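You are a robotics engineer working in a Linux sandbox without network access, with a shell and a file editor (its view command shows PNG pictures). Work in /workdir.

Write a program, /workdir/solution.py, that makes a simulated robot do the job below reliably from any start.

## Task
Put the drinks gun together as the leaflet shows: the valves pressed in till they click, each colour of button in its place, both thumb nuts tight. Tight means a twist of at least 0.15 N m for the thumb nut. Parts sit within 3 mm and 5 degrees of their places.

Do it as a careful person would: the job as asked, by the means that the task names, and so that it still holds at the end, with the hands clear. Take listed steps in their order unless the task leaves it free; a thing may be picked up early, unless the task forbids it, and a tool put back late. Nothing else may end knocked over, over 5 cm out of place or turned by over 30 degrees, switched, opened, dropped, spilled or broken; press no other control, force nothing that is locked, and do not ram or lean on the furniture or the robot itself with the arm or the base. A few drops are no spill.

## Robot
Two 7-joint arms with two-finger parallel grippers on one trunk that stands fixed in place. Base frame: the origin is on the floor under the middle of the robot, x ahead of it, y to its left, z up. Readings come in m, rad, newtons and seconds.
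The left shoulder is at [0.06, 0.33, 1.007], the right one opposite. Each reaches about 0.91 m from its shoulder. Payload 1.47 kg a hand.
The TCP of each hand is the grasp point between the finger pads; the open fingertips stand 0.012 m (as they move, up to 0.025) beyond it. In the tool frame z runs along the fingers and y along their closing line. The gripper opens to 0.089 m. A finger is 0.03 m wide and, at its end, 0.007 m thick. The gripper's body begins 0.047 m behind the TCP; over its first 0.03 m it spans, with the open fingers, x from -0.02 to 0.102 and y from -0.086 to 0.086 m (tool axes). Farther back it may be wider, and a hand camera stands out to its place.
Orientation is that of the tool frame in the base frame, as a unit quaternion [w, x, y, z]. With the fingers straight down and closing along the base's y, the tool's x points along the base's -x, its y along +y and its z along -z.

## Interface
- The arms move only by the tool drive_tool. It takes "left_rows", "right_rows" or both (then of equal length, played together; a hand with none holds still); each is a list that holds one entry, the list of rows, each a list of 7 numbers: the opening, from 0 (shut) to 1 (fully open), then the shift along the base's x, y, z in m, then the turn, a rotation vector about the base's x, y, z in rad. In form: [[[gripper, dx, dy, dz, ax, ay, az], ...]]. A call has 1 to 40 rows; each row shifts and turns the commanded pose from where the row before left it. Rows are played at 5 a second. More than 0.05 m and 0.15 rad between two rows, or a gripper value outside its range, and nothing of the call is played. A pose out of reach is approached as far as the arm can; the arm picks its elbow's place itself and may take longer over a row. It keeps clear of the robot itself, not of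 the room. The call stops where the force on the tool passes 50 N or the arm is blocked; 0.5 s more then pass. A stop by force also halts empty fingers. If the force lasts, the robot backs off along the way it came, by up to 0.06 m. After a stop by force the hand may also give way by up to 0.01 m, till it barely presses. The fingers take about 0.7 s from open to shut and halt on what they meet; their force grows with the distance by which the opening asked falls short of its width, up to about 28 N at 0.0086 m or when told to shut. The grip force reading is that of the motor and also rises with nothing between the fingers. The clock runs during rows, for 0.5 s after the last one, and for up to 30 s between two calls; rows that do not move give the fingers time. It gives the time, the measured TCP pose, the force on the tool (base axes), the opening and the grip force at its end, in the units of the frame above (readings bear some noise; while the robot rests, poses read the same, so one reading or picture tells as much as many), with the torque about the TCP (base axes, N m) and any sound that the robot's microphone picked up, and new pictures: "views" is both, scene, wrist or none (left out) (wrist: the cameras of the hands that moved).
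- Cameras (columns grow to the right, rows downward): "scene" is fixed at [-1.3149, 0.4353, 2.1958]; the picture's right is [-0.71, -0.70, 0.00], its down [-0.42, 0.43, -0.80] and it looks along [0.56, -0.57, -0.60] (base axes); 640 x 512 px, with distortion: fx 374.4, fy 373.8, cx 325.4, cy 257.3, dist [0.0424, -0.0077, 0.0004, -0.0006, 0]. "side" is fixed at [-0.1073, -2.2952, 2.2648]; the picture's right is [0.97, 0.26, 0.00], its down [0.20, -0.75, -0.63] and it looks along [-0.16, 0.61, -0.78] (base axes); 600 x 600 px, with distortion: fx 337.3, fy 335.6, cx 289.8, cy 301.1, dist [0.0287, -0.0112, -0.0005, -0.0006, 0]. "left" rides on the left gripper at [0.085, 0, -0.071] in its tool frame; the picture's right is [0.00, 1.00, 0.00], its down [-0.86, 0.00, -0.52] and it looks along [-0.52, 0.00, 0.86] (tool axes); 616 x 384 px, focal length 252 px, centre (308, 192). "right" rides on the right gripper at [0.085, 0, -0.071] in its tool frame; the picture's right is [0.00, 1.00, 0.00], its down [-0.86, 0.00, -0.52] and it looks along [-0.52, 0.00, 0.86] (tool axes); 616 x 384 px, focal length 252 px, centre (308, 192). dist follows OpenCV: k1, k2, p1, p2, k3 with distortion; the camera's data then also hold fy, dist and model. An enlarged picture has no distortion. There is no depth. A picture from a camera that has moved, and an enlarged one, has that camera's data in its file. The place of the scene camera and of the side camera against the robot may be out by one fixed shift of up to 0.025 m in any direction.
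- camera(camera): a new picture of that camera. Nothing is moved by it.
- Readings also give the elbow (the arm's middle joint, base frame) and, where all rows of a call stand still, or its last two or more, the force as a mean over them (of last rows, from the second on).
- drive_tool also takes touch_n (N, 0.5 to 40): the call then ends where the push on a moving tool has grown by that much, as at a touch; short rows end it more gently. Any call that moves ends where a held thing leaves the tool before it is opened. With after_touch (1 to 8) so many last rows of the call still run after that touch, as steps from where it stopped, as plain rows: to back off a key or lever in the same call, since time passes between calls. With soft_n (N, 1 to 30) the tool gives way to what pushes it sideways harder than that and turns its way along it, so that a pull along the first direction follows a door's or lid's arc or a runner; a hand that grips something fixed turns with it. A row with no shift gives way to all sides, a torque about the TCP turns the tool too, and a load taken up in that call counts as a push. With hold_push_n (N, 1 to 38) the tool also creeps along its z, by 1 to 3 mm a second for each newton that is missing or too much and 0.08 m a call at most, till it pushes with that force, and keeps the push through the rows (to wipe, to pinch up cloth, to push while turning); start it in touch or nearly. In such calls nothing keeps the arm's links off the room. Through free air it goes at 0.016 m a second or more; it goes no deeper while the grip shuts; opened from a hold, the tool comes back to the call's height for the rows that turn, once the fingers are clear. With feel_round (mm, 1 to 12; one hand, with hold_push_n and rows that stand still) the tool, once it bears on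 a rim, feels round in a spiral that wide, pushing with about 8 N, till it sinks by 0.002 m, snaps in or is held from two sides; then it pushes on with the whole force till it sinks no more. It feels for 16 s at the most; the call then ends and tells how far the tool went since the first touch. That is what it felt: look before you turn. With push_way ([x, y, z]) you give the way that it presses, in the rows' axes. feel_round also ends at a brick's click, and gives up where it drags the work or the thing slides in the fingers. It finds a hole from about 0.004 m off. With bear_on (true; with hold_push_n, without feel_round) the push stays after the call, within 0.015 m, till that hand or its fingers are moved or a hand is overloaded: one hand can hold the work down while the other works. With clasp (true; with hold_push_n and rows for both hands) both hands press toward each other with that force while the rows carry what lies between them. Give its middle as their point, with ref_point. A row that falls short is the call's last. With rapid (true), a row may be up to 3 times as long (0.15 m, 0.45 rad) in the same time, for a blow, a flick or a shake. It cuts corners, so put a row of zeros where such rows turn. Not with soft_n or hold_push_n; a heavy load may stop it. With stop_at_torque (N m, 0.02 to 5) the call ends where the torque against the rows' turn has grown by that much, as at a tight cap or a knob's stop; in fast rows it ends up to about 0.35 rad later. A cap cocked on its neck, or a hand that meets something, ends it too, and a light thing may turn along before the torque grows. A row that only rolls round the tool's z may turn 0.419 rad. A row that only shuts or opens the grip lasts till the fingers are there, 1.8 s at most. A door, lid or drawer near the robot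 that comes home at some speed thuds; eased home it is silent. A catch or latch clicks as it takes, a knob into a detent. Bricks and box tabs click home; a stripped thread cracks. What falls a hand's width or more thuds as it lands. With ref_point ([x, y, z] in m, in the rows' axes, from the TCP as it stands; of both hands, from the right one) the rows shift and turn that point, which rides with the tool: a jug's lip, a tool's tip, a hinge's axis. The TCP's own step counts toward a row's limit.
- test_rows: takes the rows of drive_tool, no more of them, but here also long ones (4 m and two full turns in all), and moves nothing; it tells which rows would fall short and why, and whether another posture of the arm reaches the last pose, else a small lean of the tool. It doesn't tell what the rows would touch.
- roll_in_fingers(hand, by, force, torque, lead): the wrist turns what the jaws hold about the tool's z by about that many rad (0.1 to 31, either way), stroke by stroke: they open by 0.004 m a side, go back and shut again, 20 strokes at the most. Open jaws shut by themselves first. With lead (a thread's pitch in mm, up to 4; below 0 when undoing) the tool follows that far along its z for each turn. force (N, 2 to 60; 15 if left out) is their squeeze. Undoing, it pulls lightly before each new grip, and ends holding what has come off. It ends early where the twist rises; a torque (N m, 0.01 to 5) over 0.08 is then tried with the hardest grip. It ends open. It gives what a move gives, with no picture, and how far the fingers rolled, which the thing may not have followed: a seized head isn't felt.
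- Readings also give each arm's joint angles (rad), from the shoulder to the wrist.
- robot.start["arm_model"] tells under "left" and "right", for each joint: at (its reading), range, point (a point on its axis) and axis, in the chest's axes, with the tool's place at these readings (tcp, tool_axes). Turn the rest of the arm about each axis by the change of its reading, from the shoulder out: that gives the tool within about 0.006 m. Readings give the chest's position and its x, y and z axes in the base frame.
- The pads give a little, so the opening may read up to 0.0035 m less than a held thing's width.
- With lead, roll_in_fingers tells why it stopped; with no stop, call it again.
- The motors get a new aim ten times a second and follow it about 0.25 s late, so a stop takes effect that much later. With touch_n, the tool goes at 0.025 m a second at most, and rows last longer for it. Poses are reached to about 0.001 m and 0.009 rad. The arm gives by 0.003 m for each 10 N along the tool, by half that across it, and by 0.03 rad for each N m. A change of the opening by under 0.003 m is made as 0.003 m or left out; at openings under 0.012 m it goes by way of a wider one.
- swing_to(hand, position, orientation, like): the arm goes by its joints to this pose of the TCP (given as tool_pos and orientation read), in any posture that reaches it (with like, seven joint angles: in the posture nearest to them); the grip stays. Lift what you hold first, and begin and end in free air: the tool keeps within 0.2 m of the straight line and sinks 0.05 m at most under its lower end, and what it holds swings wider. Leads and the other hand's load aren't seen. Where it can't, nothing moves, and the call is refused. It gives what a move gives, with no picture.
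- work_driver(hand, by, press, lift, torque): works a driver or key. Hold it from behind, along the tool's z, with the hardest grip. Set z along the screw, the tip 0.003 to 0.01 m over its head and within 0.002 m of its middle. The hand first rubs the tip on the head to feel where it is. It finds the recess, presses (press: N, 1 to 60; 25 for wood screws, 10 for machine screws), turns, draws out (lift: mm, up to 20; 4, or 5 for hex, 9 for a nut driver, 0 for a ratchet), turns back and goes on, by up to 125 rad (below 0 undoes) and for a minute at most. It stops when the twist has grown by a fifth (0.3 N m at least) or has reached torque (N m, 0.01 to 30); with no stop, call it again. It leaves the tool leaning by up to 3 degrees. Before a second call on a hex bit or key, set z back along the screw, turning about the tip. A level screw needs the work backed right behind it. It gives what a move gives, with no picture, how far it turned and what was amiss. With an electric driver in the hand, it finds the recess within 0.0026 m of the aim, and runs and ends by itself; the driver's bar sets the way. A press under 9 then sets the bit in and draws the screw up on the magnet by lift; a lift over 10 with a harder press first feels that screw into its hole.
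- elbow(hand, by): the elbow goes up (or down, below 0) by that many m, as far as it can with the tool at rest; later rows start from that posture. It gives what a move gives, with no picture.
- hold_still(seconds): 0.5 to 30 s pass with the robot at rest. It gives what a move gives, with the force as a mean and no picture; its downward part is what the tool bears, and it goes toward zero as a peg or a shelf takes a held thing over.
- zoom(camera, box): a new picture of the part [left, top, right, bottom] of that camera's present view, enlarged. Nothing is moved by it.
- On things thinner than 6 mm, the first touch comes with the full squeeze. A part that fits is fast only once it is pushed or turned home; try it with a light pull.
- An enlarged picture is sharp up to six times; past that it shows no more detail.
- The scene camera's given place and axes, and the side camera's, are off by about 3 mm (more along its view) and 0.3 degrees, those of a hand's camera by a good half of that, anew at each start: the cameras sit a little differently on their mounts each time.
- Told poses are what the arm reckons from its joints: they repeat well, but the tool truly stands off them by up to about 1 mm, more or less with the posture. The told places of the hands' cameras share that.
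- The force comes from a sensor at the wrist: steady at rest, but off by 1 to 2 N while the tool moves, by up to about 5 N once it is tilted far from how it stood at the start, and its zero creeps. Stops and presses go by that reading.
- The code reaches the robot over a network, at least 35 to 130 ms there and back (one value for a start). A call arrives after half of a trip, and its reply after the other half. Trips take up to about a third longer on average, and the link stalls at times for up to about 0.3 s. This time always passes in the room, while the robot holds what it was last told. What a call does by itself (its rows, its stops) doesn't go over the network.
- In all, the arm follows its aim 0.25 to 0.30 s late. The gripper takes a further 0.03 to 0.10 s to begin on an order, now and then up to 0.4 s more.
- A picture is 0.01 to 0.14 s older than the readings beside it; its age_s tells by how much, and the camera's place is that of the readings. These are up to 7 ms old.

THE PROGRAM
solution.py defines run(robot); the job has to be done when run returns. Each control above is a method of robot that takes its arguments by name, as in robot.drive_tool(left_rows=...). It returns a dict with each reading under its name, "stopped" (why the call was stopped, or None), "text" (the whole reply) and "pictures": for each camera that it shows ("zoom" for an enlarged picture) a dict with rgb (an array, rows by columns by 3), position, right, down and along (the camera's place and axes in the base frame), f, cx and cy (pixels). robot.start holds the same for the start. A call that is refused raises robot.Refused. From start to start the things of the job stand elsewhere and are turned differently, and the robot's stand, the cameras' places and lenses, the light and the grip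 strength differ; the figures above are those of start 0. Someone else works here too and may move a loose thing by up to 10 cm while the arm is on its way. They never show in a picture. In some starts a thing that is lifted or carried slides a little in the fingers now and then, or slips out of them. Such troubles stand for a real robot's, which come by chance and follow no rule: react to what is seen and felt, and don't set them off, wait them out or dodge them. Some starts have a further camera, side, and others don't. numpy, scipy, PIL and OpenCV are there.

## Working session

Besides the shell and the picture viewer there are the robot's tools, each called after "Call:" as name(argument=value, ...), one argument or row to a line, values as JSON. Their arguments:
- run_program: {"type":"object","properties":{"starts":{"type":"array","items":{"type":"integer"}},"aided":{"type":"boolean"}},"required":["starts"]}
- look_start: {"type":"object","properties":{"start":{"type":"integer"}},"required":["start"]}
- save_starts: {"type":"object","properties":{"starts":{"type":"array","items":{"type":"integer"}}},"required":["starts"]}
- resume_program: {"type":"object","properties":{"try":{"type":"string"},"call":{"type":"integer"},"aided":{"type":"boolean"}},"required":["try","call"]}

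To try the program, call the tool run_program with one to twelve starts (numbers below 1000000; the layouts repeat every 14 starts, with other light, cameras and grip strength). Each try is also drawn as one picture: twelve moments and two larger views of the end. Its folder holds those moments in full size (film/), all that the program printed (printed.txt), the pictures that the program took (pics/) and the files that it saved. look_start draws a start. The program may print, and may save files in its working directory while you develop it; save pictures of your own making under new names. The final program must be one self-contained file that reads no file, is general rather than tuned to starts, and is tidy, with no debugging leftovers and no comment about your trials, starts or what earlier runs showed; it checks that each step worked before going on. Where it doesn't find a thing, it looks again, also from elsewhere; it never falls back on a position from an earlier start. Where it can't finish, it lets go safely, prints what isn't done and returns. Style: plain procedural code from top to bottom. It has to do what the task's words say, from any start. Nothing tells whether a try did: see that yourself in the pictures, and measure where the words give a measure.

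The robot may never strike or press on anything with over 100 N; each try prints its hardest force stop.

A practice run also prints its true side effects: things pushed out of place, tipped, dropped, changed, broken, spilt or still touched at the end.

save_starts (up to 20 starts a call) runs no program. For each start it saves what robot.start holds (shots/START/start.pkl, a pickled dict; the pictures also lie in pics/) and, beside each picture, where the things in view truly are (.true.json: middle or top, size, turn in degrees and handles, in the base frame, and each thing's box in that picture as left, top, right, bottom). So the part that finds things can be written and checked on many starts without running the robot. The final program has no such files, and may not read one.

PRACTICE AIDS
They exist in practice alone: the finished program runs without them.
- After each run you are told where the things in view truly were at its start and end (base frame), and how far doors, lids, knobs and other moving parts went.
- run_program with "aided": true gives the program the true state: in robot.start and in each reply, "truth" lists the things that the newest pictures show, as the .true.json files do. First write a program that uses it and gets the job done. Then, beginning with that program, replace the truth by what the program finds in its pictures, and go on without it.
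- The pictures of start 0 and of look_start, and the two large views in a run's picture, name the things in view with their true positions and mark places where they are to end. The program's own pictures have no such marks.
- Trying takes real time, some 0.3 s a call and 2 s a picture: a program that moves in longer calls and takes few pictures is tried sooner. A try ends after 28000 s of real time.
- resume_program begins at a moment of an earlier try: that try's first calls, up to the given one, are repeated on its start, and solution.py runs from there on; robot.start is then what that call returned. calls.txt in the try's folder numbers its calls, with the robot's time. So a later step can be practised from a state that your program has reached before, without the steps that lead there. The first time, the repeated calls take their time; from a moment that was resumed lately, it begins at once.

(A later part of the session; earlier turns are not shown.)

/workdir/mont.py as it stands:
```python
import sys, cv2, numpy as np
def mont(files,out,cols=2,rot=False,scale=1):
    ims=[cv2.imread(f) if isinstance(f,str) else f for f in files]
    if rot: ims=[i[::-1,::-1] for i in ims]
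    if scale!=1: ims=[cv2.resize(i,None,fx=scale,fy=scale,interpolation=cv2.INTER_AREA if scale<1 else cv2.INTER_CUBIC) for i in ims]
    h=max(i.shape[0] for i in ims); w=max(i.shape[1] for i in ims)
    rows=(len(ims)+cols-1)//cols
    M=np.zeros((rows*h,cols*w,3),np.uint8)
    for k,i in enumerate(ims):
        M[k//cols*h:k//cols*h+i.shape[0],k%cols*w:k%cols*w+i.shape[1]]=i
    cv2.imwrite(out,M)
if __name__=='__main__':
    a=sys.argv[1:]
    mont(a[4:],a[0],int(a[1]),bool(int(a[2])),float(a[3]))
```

```bash
cd /workdir && cat src/f_search.py src/g_handle.py
```

```text
# ---------------------------------------------------------------- looking round

def look_down(point, height, yaw, hand=None):
    """Bring a camera with open fingers over a point, so that it looks straight down. Gives the hand."""
    options = []
    for candidate, back, swivel, higher in itertools.product([hand] if hand else HANDS, (0.05, 0.09, 0.14),
                                                             (0, 0.4, -0.4), (0, 0.04, 0.08)):
        axes = leaning(yaw + swivel, 0.54 + (back - 0.05) / height)
        target = point - back * heading(yaw + swivel) + (height + higher) * UP - axes @ CAMERA_PLACE, axes
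        cost = 30 * back + 5 * abs(swivel) + 15 * higher + 3 * (candidate != state["working"])
        options.append((cost + reach_cost(candidate, target), candidate, target))
    cost, hand, target = min(options, key=lambda option: option[0])
    if not np.isfinite(cost):
        raise Trouble("a place to look at is out of reach")
    use(hand)
    state["jaws"][hand] = FULL_OPENING
    travel(hand, target)
    if hand not in state["calibrated"]:
        calibrate_camera(hand)
    return hand


def gun_at(place, yaw):
    """Take a near look at a hole pattern. Gives the gun's pose if that is what it is."""
    yaw = wrap(yaw - np.arctan2(place[1], place[0]), np.pi) + np.arctan2(place[1], place[0])
    hand = look_down(place, 0.22, yaw)
    pic = look(hand, place, 0.22)
    model = in_view(pic, moved(work_model(), place, about_z(yaw)))
    shift, rotation, support = fit_edges(pic, model, place, [slide(axis, 9 * MM) for axis in np.eye(3)]
                                         + [spin(UP, 0.05)], step=1.2 * MM)
    place, axes = place + shift, rotation @ about_z(yaw)
    ends = [np.median(colours_at(pic, disc(place + way * 0.085 * axes[:, 0], 0.01))) for way in (-1, 1)]
    log("gun_at", place / MM, np.degrees(yaw_of(axes)), support, np.array(ends))  #DEV
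    if support < 0.55 or min(ends) > 0.8:
        return None
    return place, axes @ about_z(np.pi * np.argmin(ends))


def find_gun():
    """Search the space before the robot for the gun's six bores, first where the hands point."""
    middle = pose("left")[0] + pose("right")[0]
    ahead = np.arctan2(middle[1], middle[0])
    for hand in HANDS:
        park(hand)
    for swivel, distance in itertools.product((0, 0.5, -0.5, 1.0, -1.0), (0.68, 0.5)):
        point = distance * heading(ahead + swivel) + (USUAL_TABLE_HEIGHT + GUN_HEIGHT) * UP
        pic = look(look_down(point, 0.27, ahead + swivel))
        patterns = hole_patterns(pic, point[2], 7.8 * MM)
        log("patterns", [(round(s, 2), np.round(p, 3)) for s, p, _ in patterns])  #DEV
        for _, place, yaw in [pattern for pattern in patterns if pattern[0] > 0.4][:2]:
            state["gun"] = gun_at(place, yaw)
            if state["gun"] is not None:
                return
    raise Trouble("the gun was not found")


def feel_gun_height():
    """Touch the gun between its bores: that tells its height, and the table's, better than a picture."""
    hand, (place, axes) = state["working"], state["gun"]
    target = corner_pose(on_gun([12.5 * MM, 0, 0]), yaw_of(axes), 0.66, 0.0)
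    state["jaws"][hand] = 0.0
    move(hand, raised(target, 0.045), raised(target, 8 * MM), settle=1)
    if not feel_down(hand, 18 * MM):
        raise Trouble("the gun is not where it was seen")
    state["gun"] = place + (pose(hand)[0][2] - target[0][2] - 0.4 * MM) * UP, axes
    log("gun height", state["gun"][0][2] / MM)  #DEV
    lift(hand, 0.05, pace=0.025)


def inspect_gun(hand, yaw):
    """Measure the gun's place anew, for it has some play in its stand. Gives the picture."""
    place, axes = state["gun"]
    look_down(place + 0.025 * heading(yaw), 0.19, yaw, hand)
    pic = look(hand, place, 0.15)
    shift, rotation, support = fit_edges(pic, in_view(pic, moved(work_model(), place, axes)), place,
                                         level_slides(4 * MM) + [spin(UP, 0.02)])
    log("gun", shift / MM, yaw_of(rotation), support, (place + shift) / MM)  #DEV
    if support > 0.4:
        state["gun"], state["seen_from"] = (place + shift, rotation @ axes), (hand, yaw)
    return pic


def note_part(part):
    """Add a part to the list of loose ones, unless it is something already known, seen once more."""
    kind, (place, axes) = part["kind"], part["pose"]
    fixtures, state["fixtures"] = state["fixtures"], {}
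    taken = gaps(place[None], obstacles()[1:]).min() < 4 * MM
    state["fixtures"] = fixtures
    if taken:
        return
    if kind in PLATES:
        place[2] = table_height() + REST_HEIGHT
        fixtures.setdefault(kind, [block(place + axes @ [x, 0, 0], yaw_of(axes), half, place[2]) for x, half in
                                   ((0.038, (0.005, 0.039)), (-0.038, (0.005, 0.039)), (0, (0.038, 0.005)))])
    elif kind == "valve" and "rack" in fixtures and gaps(place[None], np.array(fixtures["rack"])).min() > 0:
        place[2] = table_height()
    state["loose"].append(part)


def survey():
    """Look over the table on both sides of the gun and note anew all the loose parts."""
    found, racks = [], []
    for x, y in ((-0.015, -0.125), (-0.195, -0.125), (-0.195, 0.125), (-0.015, 0.125)):
        point = on_gun([x, y, -GUN_HEIGHT])
        pic = look(look_down(point, 0.3, yaw_of(state["gun"][1])), point, 0.26)
        found += plates_in(pic) + round_parts_in(pic)
        racks += racks_in(pic)
    if racks:
        state["fixtures"]["rack"] = [max(racks, key=lambda rack: rack[3] * rack[4])]
    state["loose"] = []
    order = [*PLATES, *STACKS]
    for part in sorted(found, key=lambda part: (order.index(part["kind"]), -part["support"])):
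        note_part(part)
    log("loose", *[f"{p['name'][:6]}{np.round(p['pose'][0] / MM)}{p['support']:.2f}" for p in state["loose"]])  #DEV


# ---------------------------------------------------------------- taking and placing

def grip_pose(kind, place, yaw, tilt, shift=0.0, roll=0.0):
    """The tool's pose for holding an upright part whose foot is at place."""
    grip = GRIPS[kind]
    corner = place + grip["height"] * UP + (shift - grip["behind"]) * heading(yaw)
    return corner_pose(corner, yaw, tilt, grip["width"], roll)


def plans_for(part, seats, hand):
    """The ways for a hand to take a part and to put it on one of the seats, each with its cost.

    A plate that lies close to the gun is taken off its middle, or with the hand rolled away.
    """
    kind, (place, axes), blocks = part["kind"], part["pose"], obstacles(part)
    taking, leaving = hand_points(GRIPS[kind]["take"]), hand_points(GRIPS[kind]["release"])
    turns, shifts, rolls = np.radians(np.arange(-180, 180, 15)), [0], [0]
    if kind in PLATES:
        turns, shifts, rolls = (0, np.pi), (0, -0.01, 0.01), (0, -0.08, 0.08, -0.16, 0.16, -0.24, 0.24)
    for style in itertools.product((0.45, 0.55, 0.65, 0.75), shifts, rolls):
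        tilt, shift, roll = style
        base = ((tilt - 0.65) / 0.14) ** 2 + 250 * abs(shift) + 30 * abs(roll) + 4 * (hand != state["working"])
        picks = [grip_pose(kind, place, yaw_of(axes) + angle, *style) for angle in turns]
        pick_costs = [pose_cost(hand, pick, taking, blocks) for pick in picks]
        for seat, end_turn in itertools.product(seats, turns):
            foot = on_gun(seat) + (ENTRIES[kind]["deepest"] + 0.04 * abs(roll)) * UP
            yaw = yaw_of(state["gun"][1]) + end_turn
            end = grip_pose(kind, foot, yaw, *style)
            end_cost = pose_cost(hand, end, leaving, blocks)
            if kind == "nut":
                end_cost += reach_cost(hand, grip_pose(kind, foot, yaw - NUT_STROKE, tilt))
            for pick, pick_cost, pick_turn in zip(picks, pick_costs, turns):
                straight = kind in PLATES or (kind == "button" and pick_turn == end_turn)
                cost = base + pick_cost + end_cost + 0.2 * abs(pick_turn - end_turn)
                cost += 7 * (kind == "button" and not straight)
                if np.isfinite(cost):
                    yield {"cost": cost, "hand": hand, "seat": seat, "style": style, "tilt": tilt, "pick": pick,
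                           "pick_turn": pick_turn, "end": end, "yaw": yaw, "straight": straight}


def best_plan(part, seats):
    plans = sorted((plan for hand in HANDS for plan in plans_for(part, seats, hand)), key=lambda plan: plan["cost"])
    if not plans:
        raise Trouble("no hand has the room and the reach to take it and put it in")
    hand = plans[0]["hand"]
    use(hand)
    for plan in [plan for plan in plans if plan["hand"] == hand and plan["cost"] < plans[0]["cost"] + 6][:24:3]:
        pick, end = plan["pick"], plan["end"]
        if reachable(hand, [raised(pick, 0.1), pick, raised(pick, 0.1), raised(end, 0.05), end]):
            return plan
    return plans[0]


def measure_loose(hand, part):
    """Measure an upright part from close above, where the hand now is."""
    kind, (place, axes) = part["kind"], part["pose"]
    if kind in PLATES:
        pic = look(hand, place, 0.16)
        fitted, support = fit_part(pic, kind, place, axes, level_slides(6 * MM) + [spin(UP, 0.06)], step=0.8 * MM)
    else:
        pic = look(hand, place + 0.02 * UP, 0.055)
        fitted, support = fit_part(pic, kind, place, axes, level_slides(9 * MM))
    log("measure", part["name"], (fitted[0] - place) / MM, fitted[0] / MM, support)  #DEV
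    if support < (0.55 if kind in PLATES else 0.4):
        raise Trouble("it is no longer where it was seen")
    if kind == "button":
        if not part["name"].startswith(colour_of(pic, kind, fitted[0])):
            raise Trouble("another button stands where it was seen")
        fitted = fitted[0], about_z(label_yaw(pic, fitted[0], yaw_of(axes)))
    part["pose"] = fitted


def grasp(hand, part, target, width):
    """Come down round a part with the jaws open, shut them and lift it."""
    top = max(block[-1] for block in part_blocks(part["kind"], *part["pose"]))
    lowest = (target[0] + hand_points(width) @ target[1].T)[:, 2].min()
    move(hand, raised(target, top - lowest + 4 * MM))
    if go(hand, target, pace=3 * MM, touch_n=5):
        raise Trouble("the fingers met something on the way down")
    if abs(set_jaws(hand, 0.0) - width + MM) > 3 * MM:
        raise Trouble("the fingers did not shut on it")
    place, axes = pose(hand)
    state["loose"] = [other for other in state["loose"] if other is not part]
    state["held"] = dict(part, in_hand=((part["pose"][0] - place) @ axes, axes.T @ part["pose"][1]), width=width)
    move(hand, raised(target, 0.012), raised(target, 0.04), pace=7 * MM)


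def take(part, plan):
    hand, kind = plan["hand"], part["kind"]
    state["jaws"][hand] = GRIPS[kind]["take"]
    travel(hand, raised(plan["pick"], 0.075 if kind in PLATES else 0.04))
    measure_loose(hand, part)
    yaw = yaw_of(part["pose"][1]) + plan["pick_turn"] if kind in PLATES else yaw_of(plan["pick"][1])
    grasp(hand, part, grip_pose(kind, part["pose"][0], yaw, *plan["style"]), GRIPS[kind]["width"])


def holding(hand):
    held = state["held"]
    return bool(held) and state["jaws"][hand] == 0 and abs(reading(hand, "opening") - held["width"] + MM) < 4 * MM


def held_pose(hand):
    (place, axes), (offset, turned) = pose(hand), state["held"]["in_hand"]
    return place + axes @ offset, axes @ turned


def measure_held(hand):
    """See how the part now sits between the pads: it can slide along them and pitch."""
    if not holding(hand):
        raise Trouble("the part slipped out of the fingers")
    kind, (place, axes), start = state["held"]["kind"], pose(hand), held_pose(hand)
    ahead, side = start[1].T[:2] if kind in PLATES else (heading(yaw_of(axes)), axes[:, 1])
    pic = look(hand, start[0] + part_height(kind) * UP, 0.15 if kind in PLATES else 0.05)
    if kind in PLATES:
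        fitted, support = fit_part(pic, kind, *start, [slide(ahead, 8 * MM), slide(side, 0.8 * MM), slide(UP, 3 * MM),
                                                       spin(side, 0.1)], step=0.8 * MM)
        fitted, support = fit_part(pic, kind, *fitted, [slide(side, MM), slide(UP, MM), spin(ahead, 0.1), spin(UP, 0.01)])
    else:
        fitted, support = fit_part(pic, kind, *start, [slide(ahead, 7 * MM), slide(side, MM)])
        pitched, better = fit_part(pic, kind, *fitted, [slide(ahead, 5 * MM), spin(side, 0.25)])
        log("  pitched", (pitched[0] - start[0]) @ ahead / MM, Rotation.from_matrix(pitched[1] @ start[1].T).as_rotvec() @ side, better)  #DEV
        if better > support + 0.04:
            fitted, support = pitched, better
    log("held", np.array([ahead, side, UP]) @ (fitted[0] - start[0]) / MM, np.array([ahead, side, UP]) @ Rotation.from_matrix(fitted[1] @ start[1].T).as_rotvec() / MM, support)  #DEV
    if support > 0.3:
        state["held"]["in_hand"] = (fitted[0] - place) @ axes, axes.T @ fitted[1]


def seat_pose(plan):
    """The tool's pose that has the held part upright on its seat."""
    offset, turned = state["held"]["in_hand"]
    axes = plan["end"][1]
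    axes = Rotation.align_vectors([UP], [axes @ turned[:, 2]])[0].as_matrix() @ axes
    if plan["straight"]:
        askew = wrap(yaw_of(state["gun"][1]) - yaw_of(axes @ turned), np.pi)
        axes = about_z(np.clip(askew, -0.12, 0.12)) @ axes
    return on_gun(plan["seat"]) - axes @ offset, axes


def insert(plan):
    """Carry the held part to its seat and work it in; where it lands on the rim, try a little aside."""
    hand, kind = plan["hand"], state["held"]["kind"]
    entry = ENTRIES[kind]
    hover = max(block[-1] for block in obstacles()) + 0.015 - on_gun(plan["seat"])[2]
    travel(hand, raised(seat_pose(plan), hover))
    for aside in np.array([(0, 0), (0, 0), (1.5, 0), (-1.5, 0), (0, 1.3), (0, -1.3)]) * MM:
        measure_held(hand)
        place, axes = seat_pose(plan)
        place = place + about_z(plan["yaw"]) @ np.append(aside, 0)
        settle_at(hand, raised((place, axes), entry["rim"] + 5 * MM))
        touched = feel_down(hand, entry["rim"] + 5 * MM - entry["deepest"] + (kind != "retainer") * 2.5 * MM)
        left = pose(hand)[0][2] - place[2]
        log("left", touched, (pose(hand)[0] - place) / MM)  #DEV
        for push in entry["pushes"]:
            if left < entry["deepest"] + 1.2 * MM or (push > 8 and left > entry["rim"] - 1.2 * MM):
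                break
            bear_down(hand, push)
            left = pose(hand)[0][2] - place[2]
            log("left", push, (pose(hand)[0] - place) / MM)  #DEV
        if force(hand)[2] > 2.5:
            bear_down(hand, 0)
        if left < entry["enough"] and holding(hand):
            return
        move(hand, raised(pose(hand), entry["rim"] + 8 * MM - left), pace=6 * MM, settle=1)
    raise Trouble("it would not go into its place")


def release(hand):
    set_jaws(hand, GRIPS[state["held"]["kind"]]["release"])
    state["held"] = None


def set_down(hand, target):
    """Lower the held part to a pose of the tool till it touches, let it go and rise."""
    travel(hand, raised(target, 0.04))
    move(hand, raised(target, 6 * MM), pace=0.02)
    feel_down(hand, 12 * MM, touch=2.5)
    opening = state["held"]["width"] + 9 * MM
    state["held"] = None
    set_jaws(hand, opening)
    lift(hand, 0.045)


def clear_spot(hand, tilt):
    """The tool's pose, at this tilt, for setting the held round part down on a free spot of the table."""
    blocks, options = obstacles(), []
    points = np.vstack([hand_points(state["held"]["width"] + 9 * MM), load_points()])
    for x, y in itertools.product(np.arange(-0.22, 0.05, 0.025), np.arange(-0.2, 0.23, 0.025)):
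        spot = on_gun([x, y, -GUN_HEIGHT])
        space = gaps(spot[None], blocks[1:]).min()
        for swivel in (0, 0.5, -0.5) if space > 0.022 else ():
            axes = leaning(bearing(hand, spot) + swivel, tilt)
            place = spot - axes @ state["held"]["in_hand"][0]
            place[2] = spot[2] - (points @ axes.T)[:, 2].min()
            cost = pose_cost(hand, (place, axes), points, blocks[1:]) + max(0, 5 - space / 0.01) ** 2
            options.append((cost + 6 * np.linalg.norm(place - pose(hand)[0]), (place, axes)))
    cost, target = min(options, key=lambda option: option[0], default=(np.inf, None))
    if not np.isfinite(cost):
        raise Trouble("there is no free spot to set it down")
    return target


def back_off():
    """After trouble: set down what the hand still holds, where it can be taken again, and rise."""
    hand, held = state["working"], state["held"]
    if not holding(hand):
        state["held"] = None
        set_jaws(hand, min(float(reading(hand, "opening")) + 5 * MM, FULL_OPENING))
    go(hand, raised(pose(hand), 0.045), pace=0.01)
    if state["held"]:
        offset, turned = held["in_hand"]
        if held["kind"] in PLATES:
            axes = held["pose"][1] @ turned.T
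            set_down(hand, (held["pose"][0] - axes @ offset, axes))
        else:
            set_down(hand, clear_spot(hand, np.arctan2(turned[0, 2], -turned[2, 2])))
```

```bash
cd /workdir && cat src/h_job.py devhooks.py build.py L show.py dev.py
```

```text
# ---------------------------------------------------------------- the job

def feel_top(hand, point, yaw, tilt, above, below, opening=0.0):
    """Touch a level top near point with the fingertips. Gives the pose for point and the height over it."""
    target = corner_pose(point, yaw, tilt, opening)
    state["jaws"][hand] = opening
    move(hand, raised(target, above + 6 * MM), settle=2)
    settle_at(hand, raised(target, above))
    touched = feel_down(hand, above + below)
    height = pose(hand)[0][2] - target[0][2] - 0.4 * MM
    log("top", touched, (pose(hand)[0] - target[0]) / MM)  #DEV
    if not touched:
        raise Trouble("it is not in its place")
    return target, height


def press_home(plan):
    """Press a valve that stands in its bore with the shut fingers till it clicks."""
    hand, yaw = plan["hand"], plan["yaw"]
    top = on_gun(plan["seat"]) + part_height("valve") * UP
    standing = pose(hand)[0][2] - plan["end"][0][2] + ENTRIES["valve"]["deepest"]
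    lift(hand, 0.02)
    target, _ = feel_top(hand, top, yaw, plan["tilt"], standing + 4 * MM, 4 * MM)
    clicked = False
    for push in (14, 21, 27, 33, 38, 43):
        clicked = "snap" in str(bear_down(hand, push).get("heard"))
        log("top", push, (pose(hand)[0] - target[0]) / MM)  #DEV
        if clicked:
            break
    bear_down(hand, 3)
    height = pose(hand)[0][2] - target[0][2]
    log("pressed", clicked, height / MM)  #DEV
    move(hand, raised(target, 0.03), pace=0.012)
    if height > (3 if clicked else 1.5) * MM:
        raise Trouble("it did not click home")


def round_the_stud(stud, start, angle):
    count = int(np.ceil(abs(angle) / 0.11))
    return [(stud + about_z(a) @ (start[0] - stud), about_z(a) @ start[1]) for a in np.linspace(0, angle, count + 1)[1:]]


def start_thread(plan):
    """Turn the nut on its stud under a light push till a light pull no longer lifts it."""
    hand, stud, start = plan["hand"], held_pose(plan["hand"])[0], pose(plan["hand"])
    for _ in range(9):
        preload = give(hand)[:3, :3] @ (-2.5 * UP)
        go(hand, *[(place + preload, axes) for place, axes in [start] + round_the_stud(stud, start, -NUT_STROKE)])
        end = round_the_stud(stud, start, -NUT_STROKE)[-1]
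        go(hand, (end[0] - preload, end[1]), settle=3)
        pull = force(hand)[2]
        log("pull", pull, (pose(hand)[0] - end[0]) / MM)  #DEV
        go(hand, end)
        if pull < -1.2:
            return
        held = state["held"]
        release(hand)
        move(hand, *round_the_stud(stud, end, NUT_STROKE), settle=1)
        set_jaws(hand, 0.0)
        state["held"] = held
        if not holding(hand):
            raise Trouble("the nut fell off its stud")
    raise Trouble("the nut did not take the thread")


def tighten(plan):
    """Spin a started nut down by stroking its rim with the pads, then turn it tight in a grip."""
    hand, tilt, first = plan["hand"], plan["tilt"], plan["yaw"]
    yaw, foot, opening = first - NUT_STROKE / 2, on_gun(plan["seat"]), GRIPS["nut"]["release"]

    def beside(ahead, left):
        return grip_pose("nut", foot + about_z(yaw) @ [ahead * MM, left * MM, 0], yaw, tilt)

    def spin_down(cycles):
        move(hand, beside(0, 0), pace=0.01)
        strokes = [beside(*corner) for corner in ((-9, -7), (0, -7), (9, -7), (9, 7), (0, 7), (-9, 7))]
        go(hand, beside(-9, 0), *strokes * cycles, beside(-9, 0), beside(0, 0))

    def thread_left():
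        move(hand, raised(beside(0, 0), 0.022))
        _, height = feel_top(hand, foot + part_height("nut") * UP, yaw, tilt, 8 * MM, 3 * MM, opening=0.012)
        move(hand, raised(beside(0, 0), 0.022))
        set_jaws(hand, opening)
        return height

    spin_down(27)
    for _ in range(6):
        stops = 0
        while stops < 2:
            start = grip_pose("nut", foot, first, tilt)
            move(hand, start, pace=0.01, settle=1)
            if set_jaws(hand, 0.0) < 0.018:
                raise Trouble("the nut is not on its stud")
            before = reading(hand, "moment")[2]
            stopped = go(hand, *round_the_stud(foot, start, -NUT_STROKE), stop_at_torque=0.22 + 0.06 * stops, settle=2)
            tight = "torque" in (stopped or "") or reading(hand, "moment")[2] - before > 0.2
            log("stroke", stopped, reading(hand, "moment")[2] - before, yaw_of(pose(hand)[1]) - first)  #DEV
            set_jaws(hand, opening)
            if not tight:
                break
            stops += 1
        left = thread_left()
        if stops == 2 and left < 1.5 * MM:
            return
        spin_down(int(np.clip(4 + left / (0.25 * MM), 4, 24)))
    raise Trouble("the nut did not come tight")


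def check_seated(name, plan):
    """Look at the gun from above: the part has to show on its seat."""
    kind, seat = state["built"][-1]
    pic = inspect_gun(plan["hand"], plan["yaw"])
    place, axes = on_gun(seat), state["gun"][1]
    freedoms = level_slides(4 * MM) + ([slide(UP, 8 * MM), spin(axes[:, 1], 0.1)] if kind in PLATES else [])
    (found, tilted), support = fit_part(pic, kind, place, axes, freedoms, step=0.8 * MM)
    log("seated", name, (found - place) / MM, tilted[2, 0], support)  #DEV
    if support < 0.3 or np.linalg.norm((found - place)[:2]) > 2.5 * MM or found[2] - place[2] > 5 * MM:
        raise Trouble("it does not sit in its place")


def loose_part(name):
    """The best placed loose part of this name, if need be after looking over the table again."""
    for again in (False, True):
        if again:
            survey()
        parts = [part for part in state["loose"] if part["name"] == name]
        if parts:
            return min(parts, key=lambda part: np.linalg.norm(part["pose"][0] - state["shoulder"][state["working"]]))
    raise Trouble("it is nowhere to be seen")


def install(name, places):
    """Fetch a part and fit it at one of these places on the gun; after trouble, look and try again."""
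    count = len(state["built"])
    for _ in range(5):
        try:
            part = loose_part(name)
            kind = part["kind"]
            seats = [place + SEAT_HEIGHTS[kind] * UP for place in places]
            plan = best_plan(part, [seat for seat in seats if not any(np.allclose(seat, s) for k, s in state["built"] if k == kind)])
            hand, yaw = plan["hand"], plan["yaw"]
            log("PLAN", name, hand, "cost", plan["cost"], plan["style"], "yaws", yaw_of(plan["pick"][1]), yaw)  #DEV
            if state["seen_from"] is None or state["seen_from"][0] != hand or (
                    kind in PLATES and abs(wrap(state["seen_from"][1] - yaw)) > 0.3):
                inspect_gun(hand, yaw)
            take(part, plan)
            insert(plan)
            if kind == "nut":
                start_thread(plan)
            release(hand)
            state["built"].append((kind, plan["seat"]))
            if kind == "valve":
                press_home(plan)
            elif kind == "nut":
                tighten(plan)
            else:
                lift(hand, 0.03)
            check_seated(name, plan)
            checkpoint(f"b{count + 1}")  #DEV
            return
        except Trouble as trouble:
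            print(f"{name}: {trouble}")
            log("TROUBLE", name, trouble)  #DEV
            del state["built"][count:]
            back_off()
            survey()
            snapshot()  #DEV
    raise Trouble("it could not be fitted")


def run(robot):
    steps = [("valve", [bore]) for bore in BORES] + [("retainer", [np.zeros(3)])]
    steps += [(f"{colour} button", [bore]) for colour, bore in zip(LEAFLET_COLOURS, BORES)]
    steps += [("face plate", [np.zeros(3)]), ("nut", STUDS), ("nut", STUDS)]
    begin(robot)
    try:
        find_gun()
        feel_gun_height()
        survey()
        while steps:
            install(*steps[0])
            steps.pop(0)
        print("The drinks gun is put together.")
    except Trouble as trouble:
        print(f"Stopped: {trouble}. Not done: {', '.join(name for name, _ in steps)}.")
    if state["working"]:
        park(state["working"])

# ---- dev hooks
import pickle as _pk, re as _re, time as _time
np.set_printoptions(precision=2, suppress=True, linewidth=200)
_N = [0]; _LOG = open('log.txt', 'w')
def log(*a):
    print(f"[{_N[0]}]", *[round(float(x), 3) if isinstance(x, (float, np.floating)) else x for x in a], file=_LOG, flush=True)
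def trace(control, arguments, reply):
    _N[0] += 1
    if control in ('zoom', 'camera'): return
    hands = [h for h in HANDS if h + '_rows' in arguments or arguments.get('hand') == h] or (list(HANDS) if control == 'hold_still' else [])
    extra = [l for l in reply['text'].split('\n') if not _re.match(r'(clock|left_|right_|chest|(left|right) joints allow)', l)]
    opts = {k: v for k, v in arguments.items() if not k.endswith('_rows') and k not in ('hand','like','position','orientation')}
    extra = [l for l in extra if not l.startswith('stops so far')]
    newkeys = [k for k in reply if not _re.match(r'(clock|left|right|chest|text|stopped|pictures|truth|stops|heard)', k)]
    if newkeys: extra.append(str({k: reply[k] for k in newkeys}))
    if control == 'test_rows':
        log('  test', extra); return
    for h in hands:
        log(' ', control[:5], h[0], len(arguments.get(h + '_rows', [[]])[0]), opts or '', 't', reply['clock'], np.array(reply[h + '_tool_pos']) * 1000, 'F', reply.get(h + '_mean force', reply[h + '_contact_force']), 'M', reply[h + '_moment'], 'w', round(reply[h + '_opening'] * 1000, 1), reply[h + '_gripper_force'], 'j', np.array(reply[h + '_joint angles']), _re.sub(r'; the commanded pose now.*got','',' | '.join(extra)).replace('the force on the tool changed by as much as was asked','touch'))
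def keep(pic):
    d = {k: v for k, v in pic.items() if k != 'rgb'}
    d['png'] = cv2.imencode('.png', pic['rgb'].astype(np.uint8))[1]
    d['state'] = {k: v for k, v in state.items() if k not in ('robot', 'reading')}
    pic['n'] = d['n'] = _N[0]
    _pk.dump(d, open(f'p{_N[0]:04d}.pkl', 'wb'))

def checkpoint(name):
    log('CHECKPOINT', name)
    _pk.dump((_N[0], {k: v for k, v in state.items() if k != 'robot'}), open(f'cp_{name}.pkl', 'wb'))
def restore(robot, run, name):
    n, d = _pk.load(open(f'/workdir/runs/{run}/cp_{name}.pkl', 'rb')); _N[0] = n
    state.update(d); state['robot'] = robot
E3 = np.eye(3)
def restore_at(robot, run, name, n, **jaws):
    restore(robot, run, name); _N[0] = n; state['reading'] = robot.start
    for h in HANDS: state['aim'][h] = pose(h)
    state['jaws'].update(jaws)
def snapshot():
    r = state['robot'].camera(camera='side' if 'side' in state['robot'].start['pictures'] else 'scene'); _N[0] += 1
    if 'truth' in r:
        log('TRUTH', *[f"{t['name'][:6]}{t['centre']}t{t['tilt']}y{t['yaw']}" for t in r['truth']])
import sys, glob
src=''.join(open(f).read() for f in sorted(glob.glob('src/*.py')))
if sys.argv[1]=='final':
    src=''.join(l for l in src.splitlines(True) if '#DEV' not in l)
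else:
    src+=open('devhooks.py').read()
    if sys.argv[1]!='dev': src+=''.join(open(a).read() for a in sys.argv[1:])
open('solution.py','w').write(src)
compile(src,'solution.py','exec')
#!/bin/bash
# L [run dir] : compact log
R=${1:-$(ls -d /workdir/runs/* | tail -1)}
sed -E 's/ j \[[^]]*\]//; s/  +/ /g' $R/log.txt
from dev import *
import sys
run=sys.argv[1] if sys.argv[1].startswith('runs') else lastrun('' if sys.argv[1]=='-' else sys.argv[1])
ns=[int(a) for a in sys.argv[4:]] or allpics(run)
print(run,ns)
mont([bgr(getpic(run,n)) for n in ns],'pics/m.png',int(sys.argv[2]),False,float(sys.argv[3]))
import glob, pickle, numpy as np, cv2
from mont import mont
for f in sorted(glob.glob('/workdir/src/*.py')): exec(compile(open(f).read(),f,'exec'),globals())
def draw(pic,model,col=(0,255,0),im=None,s=1):
    if im is None:
        im=np.clip(pic['rgb']*(220/np.percentile(pic['rgb'],99.5)),0,255).astype(np.uint8)[:,:,::-1].copy()
        if s!=1: im=cv2.resize(im,None,fx=s,fy=s,interpolation=cv2.INTER_CUBIC)
    for u,v in project(pic,model[:,:3]):
        cv2.circle(im,(int(((u+.5)*s-.5)*16),int(((v+.5)*s-.5)*16)),10,col,-1,cv2.LINE_AA,4)
    return im
state['told_mount']={'left':np.array([84.25,0.43,-70.88])*MM,'right':np.array([86.57,1.16,-70.34])*MM}
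state['mount']=dict(state['told_mount'])
def prep(raw,h,opening=0.0887):
    p=prepared(raw,h); p['opening']=opening; return p
def calib(d,h):
    state['mount'][h]=state['told_mount'][h]
    p=prep(d[h+'_fingers'],h)
    sh,_,v=fit_edges(p,moved(finger_model(),p['tcp'],p['tool']),p['tcp'],[slide(a,0.006) for a in p['tool'].T],step=0.8*MM)
    state['mount'][h]=state['told_mount'][h]-p['tool'].T@sh
    return v
E3=np.eye(3)
def log(*a): print(*[round(float(x), 3) if isinstance(x, (float, np.floating)) else x for x in a])
np.set_printoptions(precision=2, suppress=True, linewidth=200)
def lastrun(s=''):
    return sorted(glob.glob(f'/workdir/runs/*start{s}' if s!='' else '/workdir/runs/*'))[-1]
def getpic(run,n,restore=False):
    d=pickle.load(open(f'{run}/p{n:04d}.pkl','rb')); d['rgb']=cv2.imdecode(d['png'],1).astype(np.float32)
    if restore: state.update(d['state'])
    return d
def allpics(run): return [int(f[-8:-4]) for f in sorted(glob.glob(run+'/p????.pkl'))]
def bgr(p,n=None):
    im=np.clip(p['rgb']*(230/np.percentile(p['rgb'],99.5)),0,255).astype(np.uint8)[:,:,::-1].copy()
    cv2.putText(im,str(p.get('n','')),(5,22),0,0.8,(0,255,255),2); return im
import json
def truth_of(start):
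    T={}
    for f in glob.glob(f'/workdir/shots/{start%14}/pics/*.true.json'):
        for t in json.load(open(f))['things']: T[t['name']+str(t['centre'])]=t
    return list(T.values())
```

```bash
cd /workdir && python3 build.py dev && echo ok
```

```text
ok
```

Call:
run_program(
  starts=[14,15,16,17,27,19],
  aided=true,
)

```text
start 14: the program ran to its end; ended at 901 s after 660 calls; force stops 0; side effects: none; picture: runs/021_start14/film.png
truly, at the start (base frame, m): red button middle [0.535, -0.042, 0.738], turned -108.0 degrees; yellow button middle [0.514, -0.129, 0.738], turned -64.0 degrees; green button middle [0.626, -0.137, 0.738], turned -82.0 degrees; orange button middle [0.672, -0.189, 0.738], turned -81.0 degrees; white button middle [0.63, -0.049, 0.738], turned -108.0 degrees; blue button middle [0.565, -0.118, 0.738], turned -62.0 degrees; retainer plate middle [0.774, 0.14, 0.744], turned -87.0 degrees; face plate middle [0.744, -0.095, 0.747], turned -112.0 degrees; valve cartridge middle [0.568, 0.191, 0.749], turned -107.0 degrees; valve cartridge middle [0.556, 0.15, 0.749], turned -107.0 degrees; valve cartridge middle [0.544, 0.11, 0.749], turned -107.0 degrees; valve cartridge middle [0.609, 0.179, 0.749], turned -107.0 degrees; valve cartridge middle [0.596, 0.138, 0.749], turned -107.0 degrees; valve cartridge middle [0.584, 0.098, 0.749], turned -107.0 degrees; thumb nut middle [0.68, 0.098, 0.741], turned -66.0 degrees; thumb nut middle [0.716, -0.183, 0.741], turned -116.0 degrees
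truly, at the end (base frame, m): red button middle [0.781, 0.027, 0.819], turned -93.0 degrees; yellow button middle [0.78, 0.002, 0.819], turned -84.0 degrees; green button middle [0.756, 0.027, 0.819], turned -94.0 degrees; orange button middle [0.756, 0.002, 0.819], turned -95.0 degrees; white button middle [0.731, 0.027, 0.819], turned -93.0 degrees; blue button middle [0.73, 0.002, 0.819], turned -93.0 degrees; retainer plate middle [0.755, 0.014, 0.806], turned -90.0 degrees; face plate middle [0.755, 0.014, 0.814], turned -90.0 degrees; valve cartridge middle [0.73, 0.027, 0.803], turned -122.0 degrees; valve cartridge middle [0.755, 0.027, 0.803], turned -107.0 degrees; valve cartridge middle [0.78, 0.027, 0.803], turned -107.0 degrees; valve cartridge middle [0.73, 0.002, 0.803], turned -121.0 degrees; valve cartridge middle [0.755, 0.002, 0.803], turned -107.0 degrees; valve cartridge middle [0.78, 0.002, 0.803], turned -107.0 degrees; thumb nut middle [0.806, 0.015, 0.83], turned -46.0 degrees; thumb nut middle [0.704, 0.015, 0.83], turned -113.0 degrees
green button: it is no longer where it was seen
face plate: it would not go into its place
face plate: it would not go into its place
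The drinks gun is put together.

start 15: the program ran to its end; ended at 942 s after 743 calls; force stops 1, the hardest at 50 N; side effects: none; picture: runs/021_start15/film.png
truly, at the start (base frame, m): red button middle [0.705, -0.169, 0.738], turned -97.0 degrees; yellow button middle [0.527, -0.107, 0.738], turned -92.0 degrees; green button middle [0.517, -0.002, 0.738], turned -107.0 degrees; orange button middle [0.578, -0.195, 0.738], turned -115.0 degrees; white button middle [0.619, -0.088, 0.738], turned -60.0 degrees; blue button middle [0.564, -0.144, 0.738], turned -98.0 degrees; retainer plate middle [0.688, 0.116, 0.744], turned -80.0 degrees; face plate middle [0.734, -0.084, 0.747], turned -90.0 degrees; valve cartridge middle [0.542, 0.187, 0.749], turned -97.0 degrees; valve cartridge middle [0.537, 0.145, 0.749], turned -97.0 degrees; valve cartridge middle [0.532, 0.104, 0.749], turned -97.0 degrees; valve cartridge middle [0.583, 0.182, 0.749], turned -97.0 degrees; valve cartridge middle [0.579, 0.141, 0.749], turned -97.0 degrees; valve cartridge middle [0.574, 0.099, 0.749], turned -97.0 degrees; thumb nut middle [0.791, 0.103, 0.741], turned -96.0 degrees; thumb nut middle [0.78, -0.159, 0.741], turned -109.0 degrees
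truly, at the end (base frame, m): red button middle [0.78, 0.027, 0.819], turned -90.0 degrees; yellow button middle [0.78, 0.002, 0.819], turned -92.0 degrees; green button middle [0.755, 0.027, 0.819], turned -94.0 degrees; orange button middle [0.755, 0.002, 0.819], turned -112.0 degrees; white button middle [0.73, 0.027, 0.819], turned -92.0 degrees; blue button middle [0.73, 0.002, 0.819], turned -89.0 degrees; retainer plate middle [0.755, 0.015, 0.806], turned -90.0 degrees; face plate middle [0.743, -0.073, 0.744], turned -90.0 degrees; valve cartridge middle [0.78, 0.027, 0.803], turned -96.0 degrees; valve cartridge middle [0.78, 0.002, 0.803], turned -113.0 degrees; valve cartridge middle [0.755, 0.002, 0.803], turned -113.0 degrees; valve cartridge middle [0.73, 0.027, 0.803], turned -96.0 degrees; thumb nut middle [0.791, 0.103, 0.741], turned -96.0 degrees; thumb nut middle [0.78, -0.159, 0.741], turned -109.0 degrees; shipping label middle [0.698, 0.355, 0.805], turned -90.0 degrees; valve rack middle [0.558, 0.143, 0.737], turned -97.0 degrees
face plate: it would not go into its place
face plate: it would not go into its place
face plate: it would not go into its place
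face plate: it would not go into its place
face plate: it would not go into its place
Stopped: it could not be fitted. Not done: face plate, nut, nut.

start 16: the program ran to its end; ended at 526 s after 430 calls; force stops 0; side effects: none; picture: runs/021_start16/film.png
truly, at the start (base frame, m): red button middle [0.649, -0.148, 0.738], turned -98.0 degrees; yellow button middle [0.566, -0.196, 0.738], turned -73.0 degrees; green button middle [0.607, -0.047, 0.738], turned -119.0 degrees; orange button middle [0.555, -0.078, 0.738], turned -68.0 degrees; white button middle [0.638, -0.108, 0.738], turned -73.0 degrees; blue button middle [0.697, -0.11, 0.738], turned -84.0 degrees; retainer plate middle [0.719, 0.118, 0.744], turned -88.0 degrees; face plate middle [0.792, -0.116, 0.747], turned -91.0 degrees; valve cartridge middle [0.528, 0.204, 0.749], turned -63.0 degrees; valve cartridge middle [0.547, 0.166, 0.749], turned -63.0 degrees; valve cartridge middle [0.566, 0.129, 0.749], turned -63.0 degrees; valve cartridge middle [0.565, 0.223, 0.749], turned -63.0 degrees; valve cartridge middle [0.584, 0.185, 0.749], turned -63.0 degrees; valve cartridge middle [0.603, 0.148, 0.749], turned -63.0 degrees; thumb nut middle [0.685, 0.235, 0.741], turned -69.0 degrees; thumb nut middle [0.811, -0.185, 0.741], turned -57.0 degrees
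truly, at the end (base frame, m): red button middle [0.779, 0.028, 0.82], turned -87.0 degrees; yellow button middle [0.779, 0.003, 0.82], turned -88.0 degrees; green button middle [0.754, 0.029, 0.819], turned -166.0 degrees; orange button middle [0.754, 0.004, 0.819], turned -85.0 degrees; white button middle [0.729, 0.028, 0.819], turned -91.0 degrees; blue button middle [0.697, -0.11, 0.738], turned -84.0 degrees; retainer plate middle [0.754, 0.015, 0.806], turned -90.0 degrees; face plate middle [0.792, -0.116, 0.747], turned -91.0 degrees; valve cartridge middle [0.779, 0.028, 0.804], turned -63.0 degrees; valve cartridge middle [0.779, 0.003, 0.804], turned -77.0 degrees; valve cartridge middle [0.754, 0.028, 0.803], turned -62.0 degrees; valve cartridge middle [0.754, 0.003, 0.803], turned -78.0 degrees; valve cartridge middle [0.729, 0.003, 0.803], turned -78.0 degrees; thumb nut middle [0.685, 0.235, 0.741], turned -69.0 degrees; thumb nut middle [0.811, -0.185, 0.741], turned -57.0 degrees; shipping label middle [0.698, 0.355, 0.805], turned -90.0 degrees
red button: the part slipped out of the fingers
blue button: no hand has the room and the reach to take it and put it in
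blue button: no hand has the room and the reach to take it and put it in
blue button: no hand has the room and the reach to take it and put it in
blue button: no hand has the room and the reach to take it and put it in
blue button: no hand has the room and the reach to take it and put it in
Stopped: it could not be fitted. Not done: blue button, face plate, nut, nut.

start 17: the program ran to its end; ended at 467 s after 392 calls; force stops 1, the hardest at 50 N; side effects: none; picture: runs/021_start17/film.png
truly, at the start (base frame, m): red button middle [0.583, -0.043, 0.738], turned -66.0 degrees; yellow button middle [0.51, -0.148, 0.738], turned -100.0 degrees; green button middle [0.653, -0.144, 0.738], turned -87.0 degrees; orange button middle [0.55, -0.12, 0.738], turned -106.0 degrees; white button middle [0.673, -0.041, 0.738], turned -73.0 degrees; blue button middle [0.601, -0.137, 0.738], turned -106.0 degrees; retainer plate middle [0.783, 0.126, 0.744], turned -82.0 degrees; face plate middle [0.772, -0.093, 0.747], turned -98.0 degrees; valve cartridge middle [0.626, 0.238, 0.749], turned -88.0 degrees; valve cartridge middle [0.628, 0.196, 0.749], turned -88.0 degrees; valve cartridge middle [0.629, 0.154, 0.749], turned -88.0 degrees; valve cartridge middle [0.668, 0.239, 0.749], turned -88.0 degrees; valve cartridge middle [0.67, 0.198, 0.749], turned -88.0 degrees; valve cartridge middle [0.671, 0.156, 0.749], turned -88.0 degrees; thumb nut middle [0.77, 0.232, 0.741], turned -78.0 degrees; thumb nut middle [0.7, -0.177, 0.741], turned -79.0 degrees
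truly, at the end (base frame, m): red button middle [0.779, 0.027, 0.82], turned -89.0 degrees; yellow button middle [0.58, -0.006, 0.739], turned -4.0 degrees; green button middle [0.653, -0.144, 0.738], turned -87.0 degrees; orange button middle [0.55, -0.12, 0.738], turned -106.0 degrees; white button middle [0.673, -0.041, 0.738], turned -73.0 degrees; blue button middle [0.601, -0.137, 0.738], turned -106.0 degrees; retainer plate middle [0.754, 0.015, 0.806], turned -90.0 degrees; face plate middle [0.772, -0.093, 0.747], turned -98.0 degrees; valve cartridge middle [0.754, 0.002, 0.803], turned -88.0 degrees; valve cartridge middle [0.779, 0.002, 0.803], turned -102.0 degrees; valve cartridge middle [0.78, 0.027, 0.804], turned -88.0 degrees; valve cartridge middle [0.729, 0.002, 0.803], turned -118.0 degrees; valve cartridge middle [0.729, 0.027, 0.803], turned -87.0 degrees; valve cartridge middle [0.754, 0.027, 0.803], turned -88.0 degrees; thumb nut middle [0.77, 0.232, 0.741], turned -78.0 degrees; thumb nut middle [0.7, -0.177, 0.741], turned -79.0 degrees
yellow button: the part slipped out of the fingers
yellow button: it is nowhere to be seen
yellow button: it is nowhere to be seen
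yellow button: it is nowhere to be seen
yellow button: it is nowhere to be seen
Stopped: it could not be fitted. Not done: yellow button, green button, orange button, white button, blue button, face plate, nut, nut.

start 27: the program ran to its end; ended at 394 s after 321 calls; force stops 0; side effects: none; picture: runs/021_start27/film.png
truly, at the start (base frame, m): red button middle [0.419, 0.322, 0.738], turned -83.0 degrees; yellow button middle [0.556, 0.368, 0.738], turned -37.0 degrees; green button middle [0.349, 0.376, 0.738], turned -61.0 degrees; orange button middle [0.541, 0.264, 0.738], turned -75.0 degrees; white button middle [0.518, 0.426, 0.738], turned -28.0 degrees; blue button middle [0.482, 0.324, 0.738], turned -56.0 degrees; retainer plate middle [0.459, 0.623, 0.744], turned -40.0 degrees; face plate middle [0.618, 0.455, 0.747], turned -45.0 degrees; valve cartridge middle [0.266, 0.542, 0.749], turned -42.0 degrees; valve cartridge middle [0.297, 0.514, 0.749], turned -42.0 degrees; valve cartridge middle [0.329, 0.486, 0.749], turned -42.0 degrees; valve cartridge middle [0.294, 0.573, 0.749], turned -42.0 degrees; valve cartridge middle [0.325, 0.545, 0.749], turned -42.0 degrees; valve cartridge middle [0.357, 0.517, 0.749], turned -42.0 degrees; thumb nut middle [0.299, 0.67, 0.741], turned -24.0 degrees; thumb nut middle [0.666, 0.389, 0.741], turned -40.0 degrees
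truly, at the end (base frame, m): red button middle [0.377, 0.387, 0.738], turned -86.0 degrees; yellow button middle [0.556, 0.368, 0.738], turned -37.0 degrees; green button middle [0.349, 0.376, 0.738], turned -61.0 degrees; orange button middle [0.541, 0.264, 0.738], turned -75.0 degrees; white button middle [0.518, 0.426, 0.738], turned -28.0 degrees; blue button middle [0.482, 0.324, 0.738], turned -56.0 degrees; retainer plate middle [0.523, 0.544, 0.807], turned -45.0 degrees; face plate middle [0.618, 0.455, 0.747], turned -45.0 degrees; valve cartridge middle [0.532, 0.571, 0.804], turned 4.0 degrees; valve cartridge middle [0.549, 0.553, 0.804], turned -12.0 degrees; valve cartridge middle [0.514, 0.553, 0.804], turned 3.0 degrees; valve cartridge middle [0.532, 0.535, 0.804], turned -26.0 degrees; valve cartridge middle [0.496, 0.535, 0.803], turned 4.0 degrees; valve cartridge middle [0.514, 0.518, 0.803], turned -27.0 degrees; thumb nut middle [0.299, 0.67, 0.741], turned -24.0 degrees; thumb nut middle [0.666, 0.389, 0.741], turned -40.0 degrees
red button: the fingers did not shut on it
red button: no hand has the room and the reach to take it and put it in
red button: no hand has the room and the reach to take it and put it in
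red button: no hand has the room and the reach to take it and put it in
red button: no hand has the room and the reach to take it and put it in
Stopped: it could not be fitted. Not done: red button, yellow button, green button, orange button, white button, blue button, face plate, nut, nut.

start 19: the program ran to its end; ended at 477 s after 407 calls; force stops 0; side effects: none; picture: runs/021_start19/film.png
truly, at the start (base frame, m): red button middle [0.539, -0.062, 0.738], turned -67.0 degrees; yellow button middle [0.656, -0.143, 0.738], turned -73.0 degrees; green button middle [0.589, -0.084, 0.738], turned -102.0 degrees; orange button middle [0.524, -0.146, 0.738], turned -122.0 degrees; white button middle [0.651, -0.094, 0.738], turned -73.0 degrees; blue button middle [0.7, -0.04, 0.738], turned -95.0 degrees; retainer plate middle [0.718, 0.123, 0.744], turned -103.0 degrees; face plate middle [0.746, -0.113, 0.747], turned -90.0 degrees; valve cartridge middle [0.569, 0.199, 0.749], turned -102.0 degrees; valve cartridge middle [0.56, 0.158, 0.749], turned -102.0 degrees; valve cartridge middle [0.551, 0.116, 0.749], turned -102.0 degrees; valve cartridge middle [0.61, 0.19, 0.749], turned -102.0 degrees; valve cartridge middle [0.601, 0.149, 0.749], turned -102.0 degrees; valve cartridge middle [0.592, 0.108, 0.749], turned -102.0 degrees; thumb nut middle [0.749, 0.207, 0.741], turned -89.0 degrees; thumb nut middle [0.705, -0.186, 0.741], turned -100.0 degrees
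truly, at the end (base frame, m): red button middle [0.779, 0.028, 0.82], turned -88.0 degrees; yellow button middle [0.779, 0.003, 0.819], turned -88.0 degrees; green button middle [0.754, 0.028, 0.819], turned -93.0 degrees; orange button middle [0.754, 0.003, 0.819], turned -91.0 degrees; white button middle [0.729, 0.027, 0.819], turned -90.0 degrees; blue button middle [0.7, -0.04, 0.738], turned -95.0 degrees; retainer plate middle [0.755, 0.015, 0.807], turned -90.0 degrees; face plate middle [0.746, -0.113, 0.747], turned -90.0 degrees; valve cartridge middle [0.729, 0.028, 0.803], turned -117.0 degrees; valve cartridge middle [0.755, 0.028, 0.803], turned -105.0 degrees; valve cartridge middle [0.78, 0.028, 0.804], turned -103.0 degrees; valve cartridge middle [0.729, 0.002, 0.804], turned -118.0 degrees; valve cartridge middle [0.755, 0.003, 0.803], turned -103.0 degrees; valve cartridge middle [0.78, 0.003, 0.803], turned -118.0 degrees; thumb nut middle [0.749, 0.207, 0.741], turned -89.0 degrees; thumb nut middle [0.705, -0.186, 0.741], turned -100.0 degrees
blue button: the right hand did not get where it was sent (out of reach)
blue button: no hand has the room and the reach to take it and put it in
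blue button: no hand has the room and the reach to take it and put it in
blue button: no hand has the room and the reach to take it and put it in
blue button: no hand has the room and the reach to take it and put it in
Stopped: it could not be fitted. Not done: blue button, face plate, nut, nut.
```

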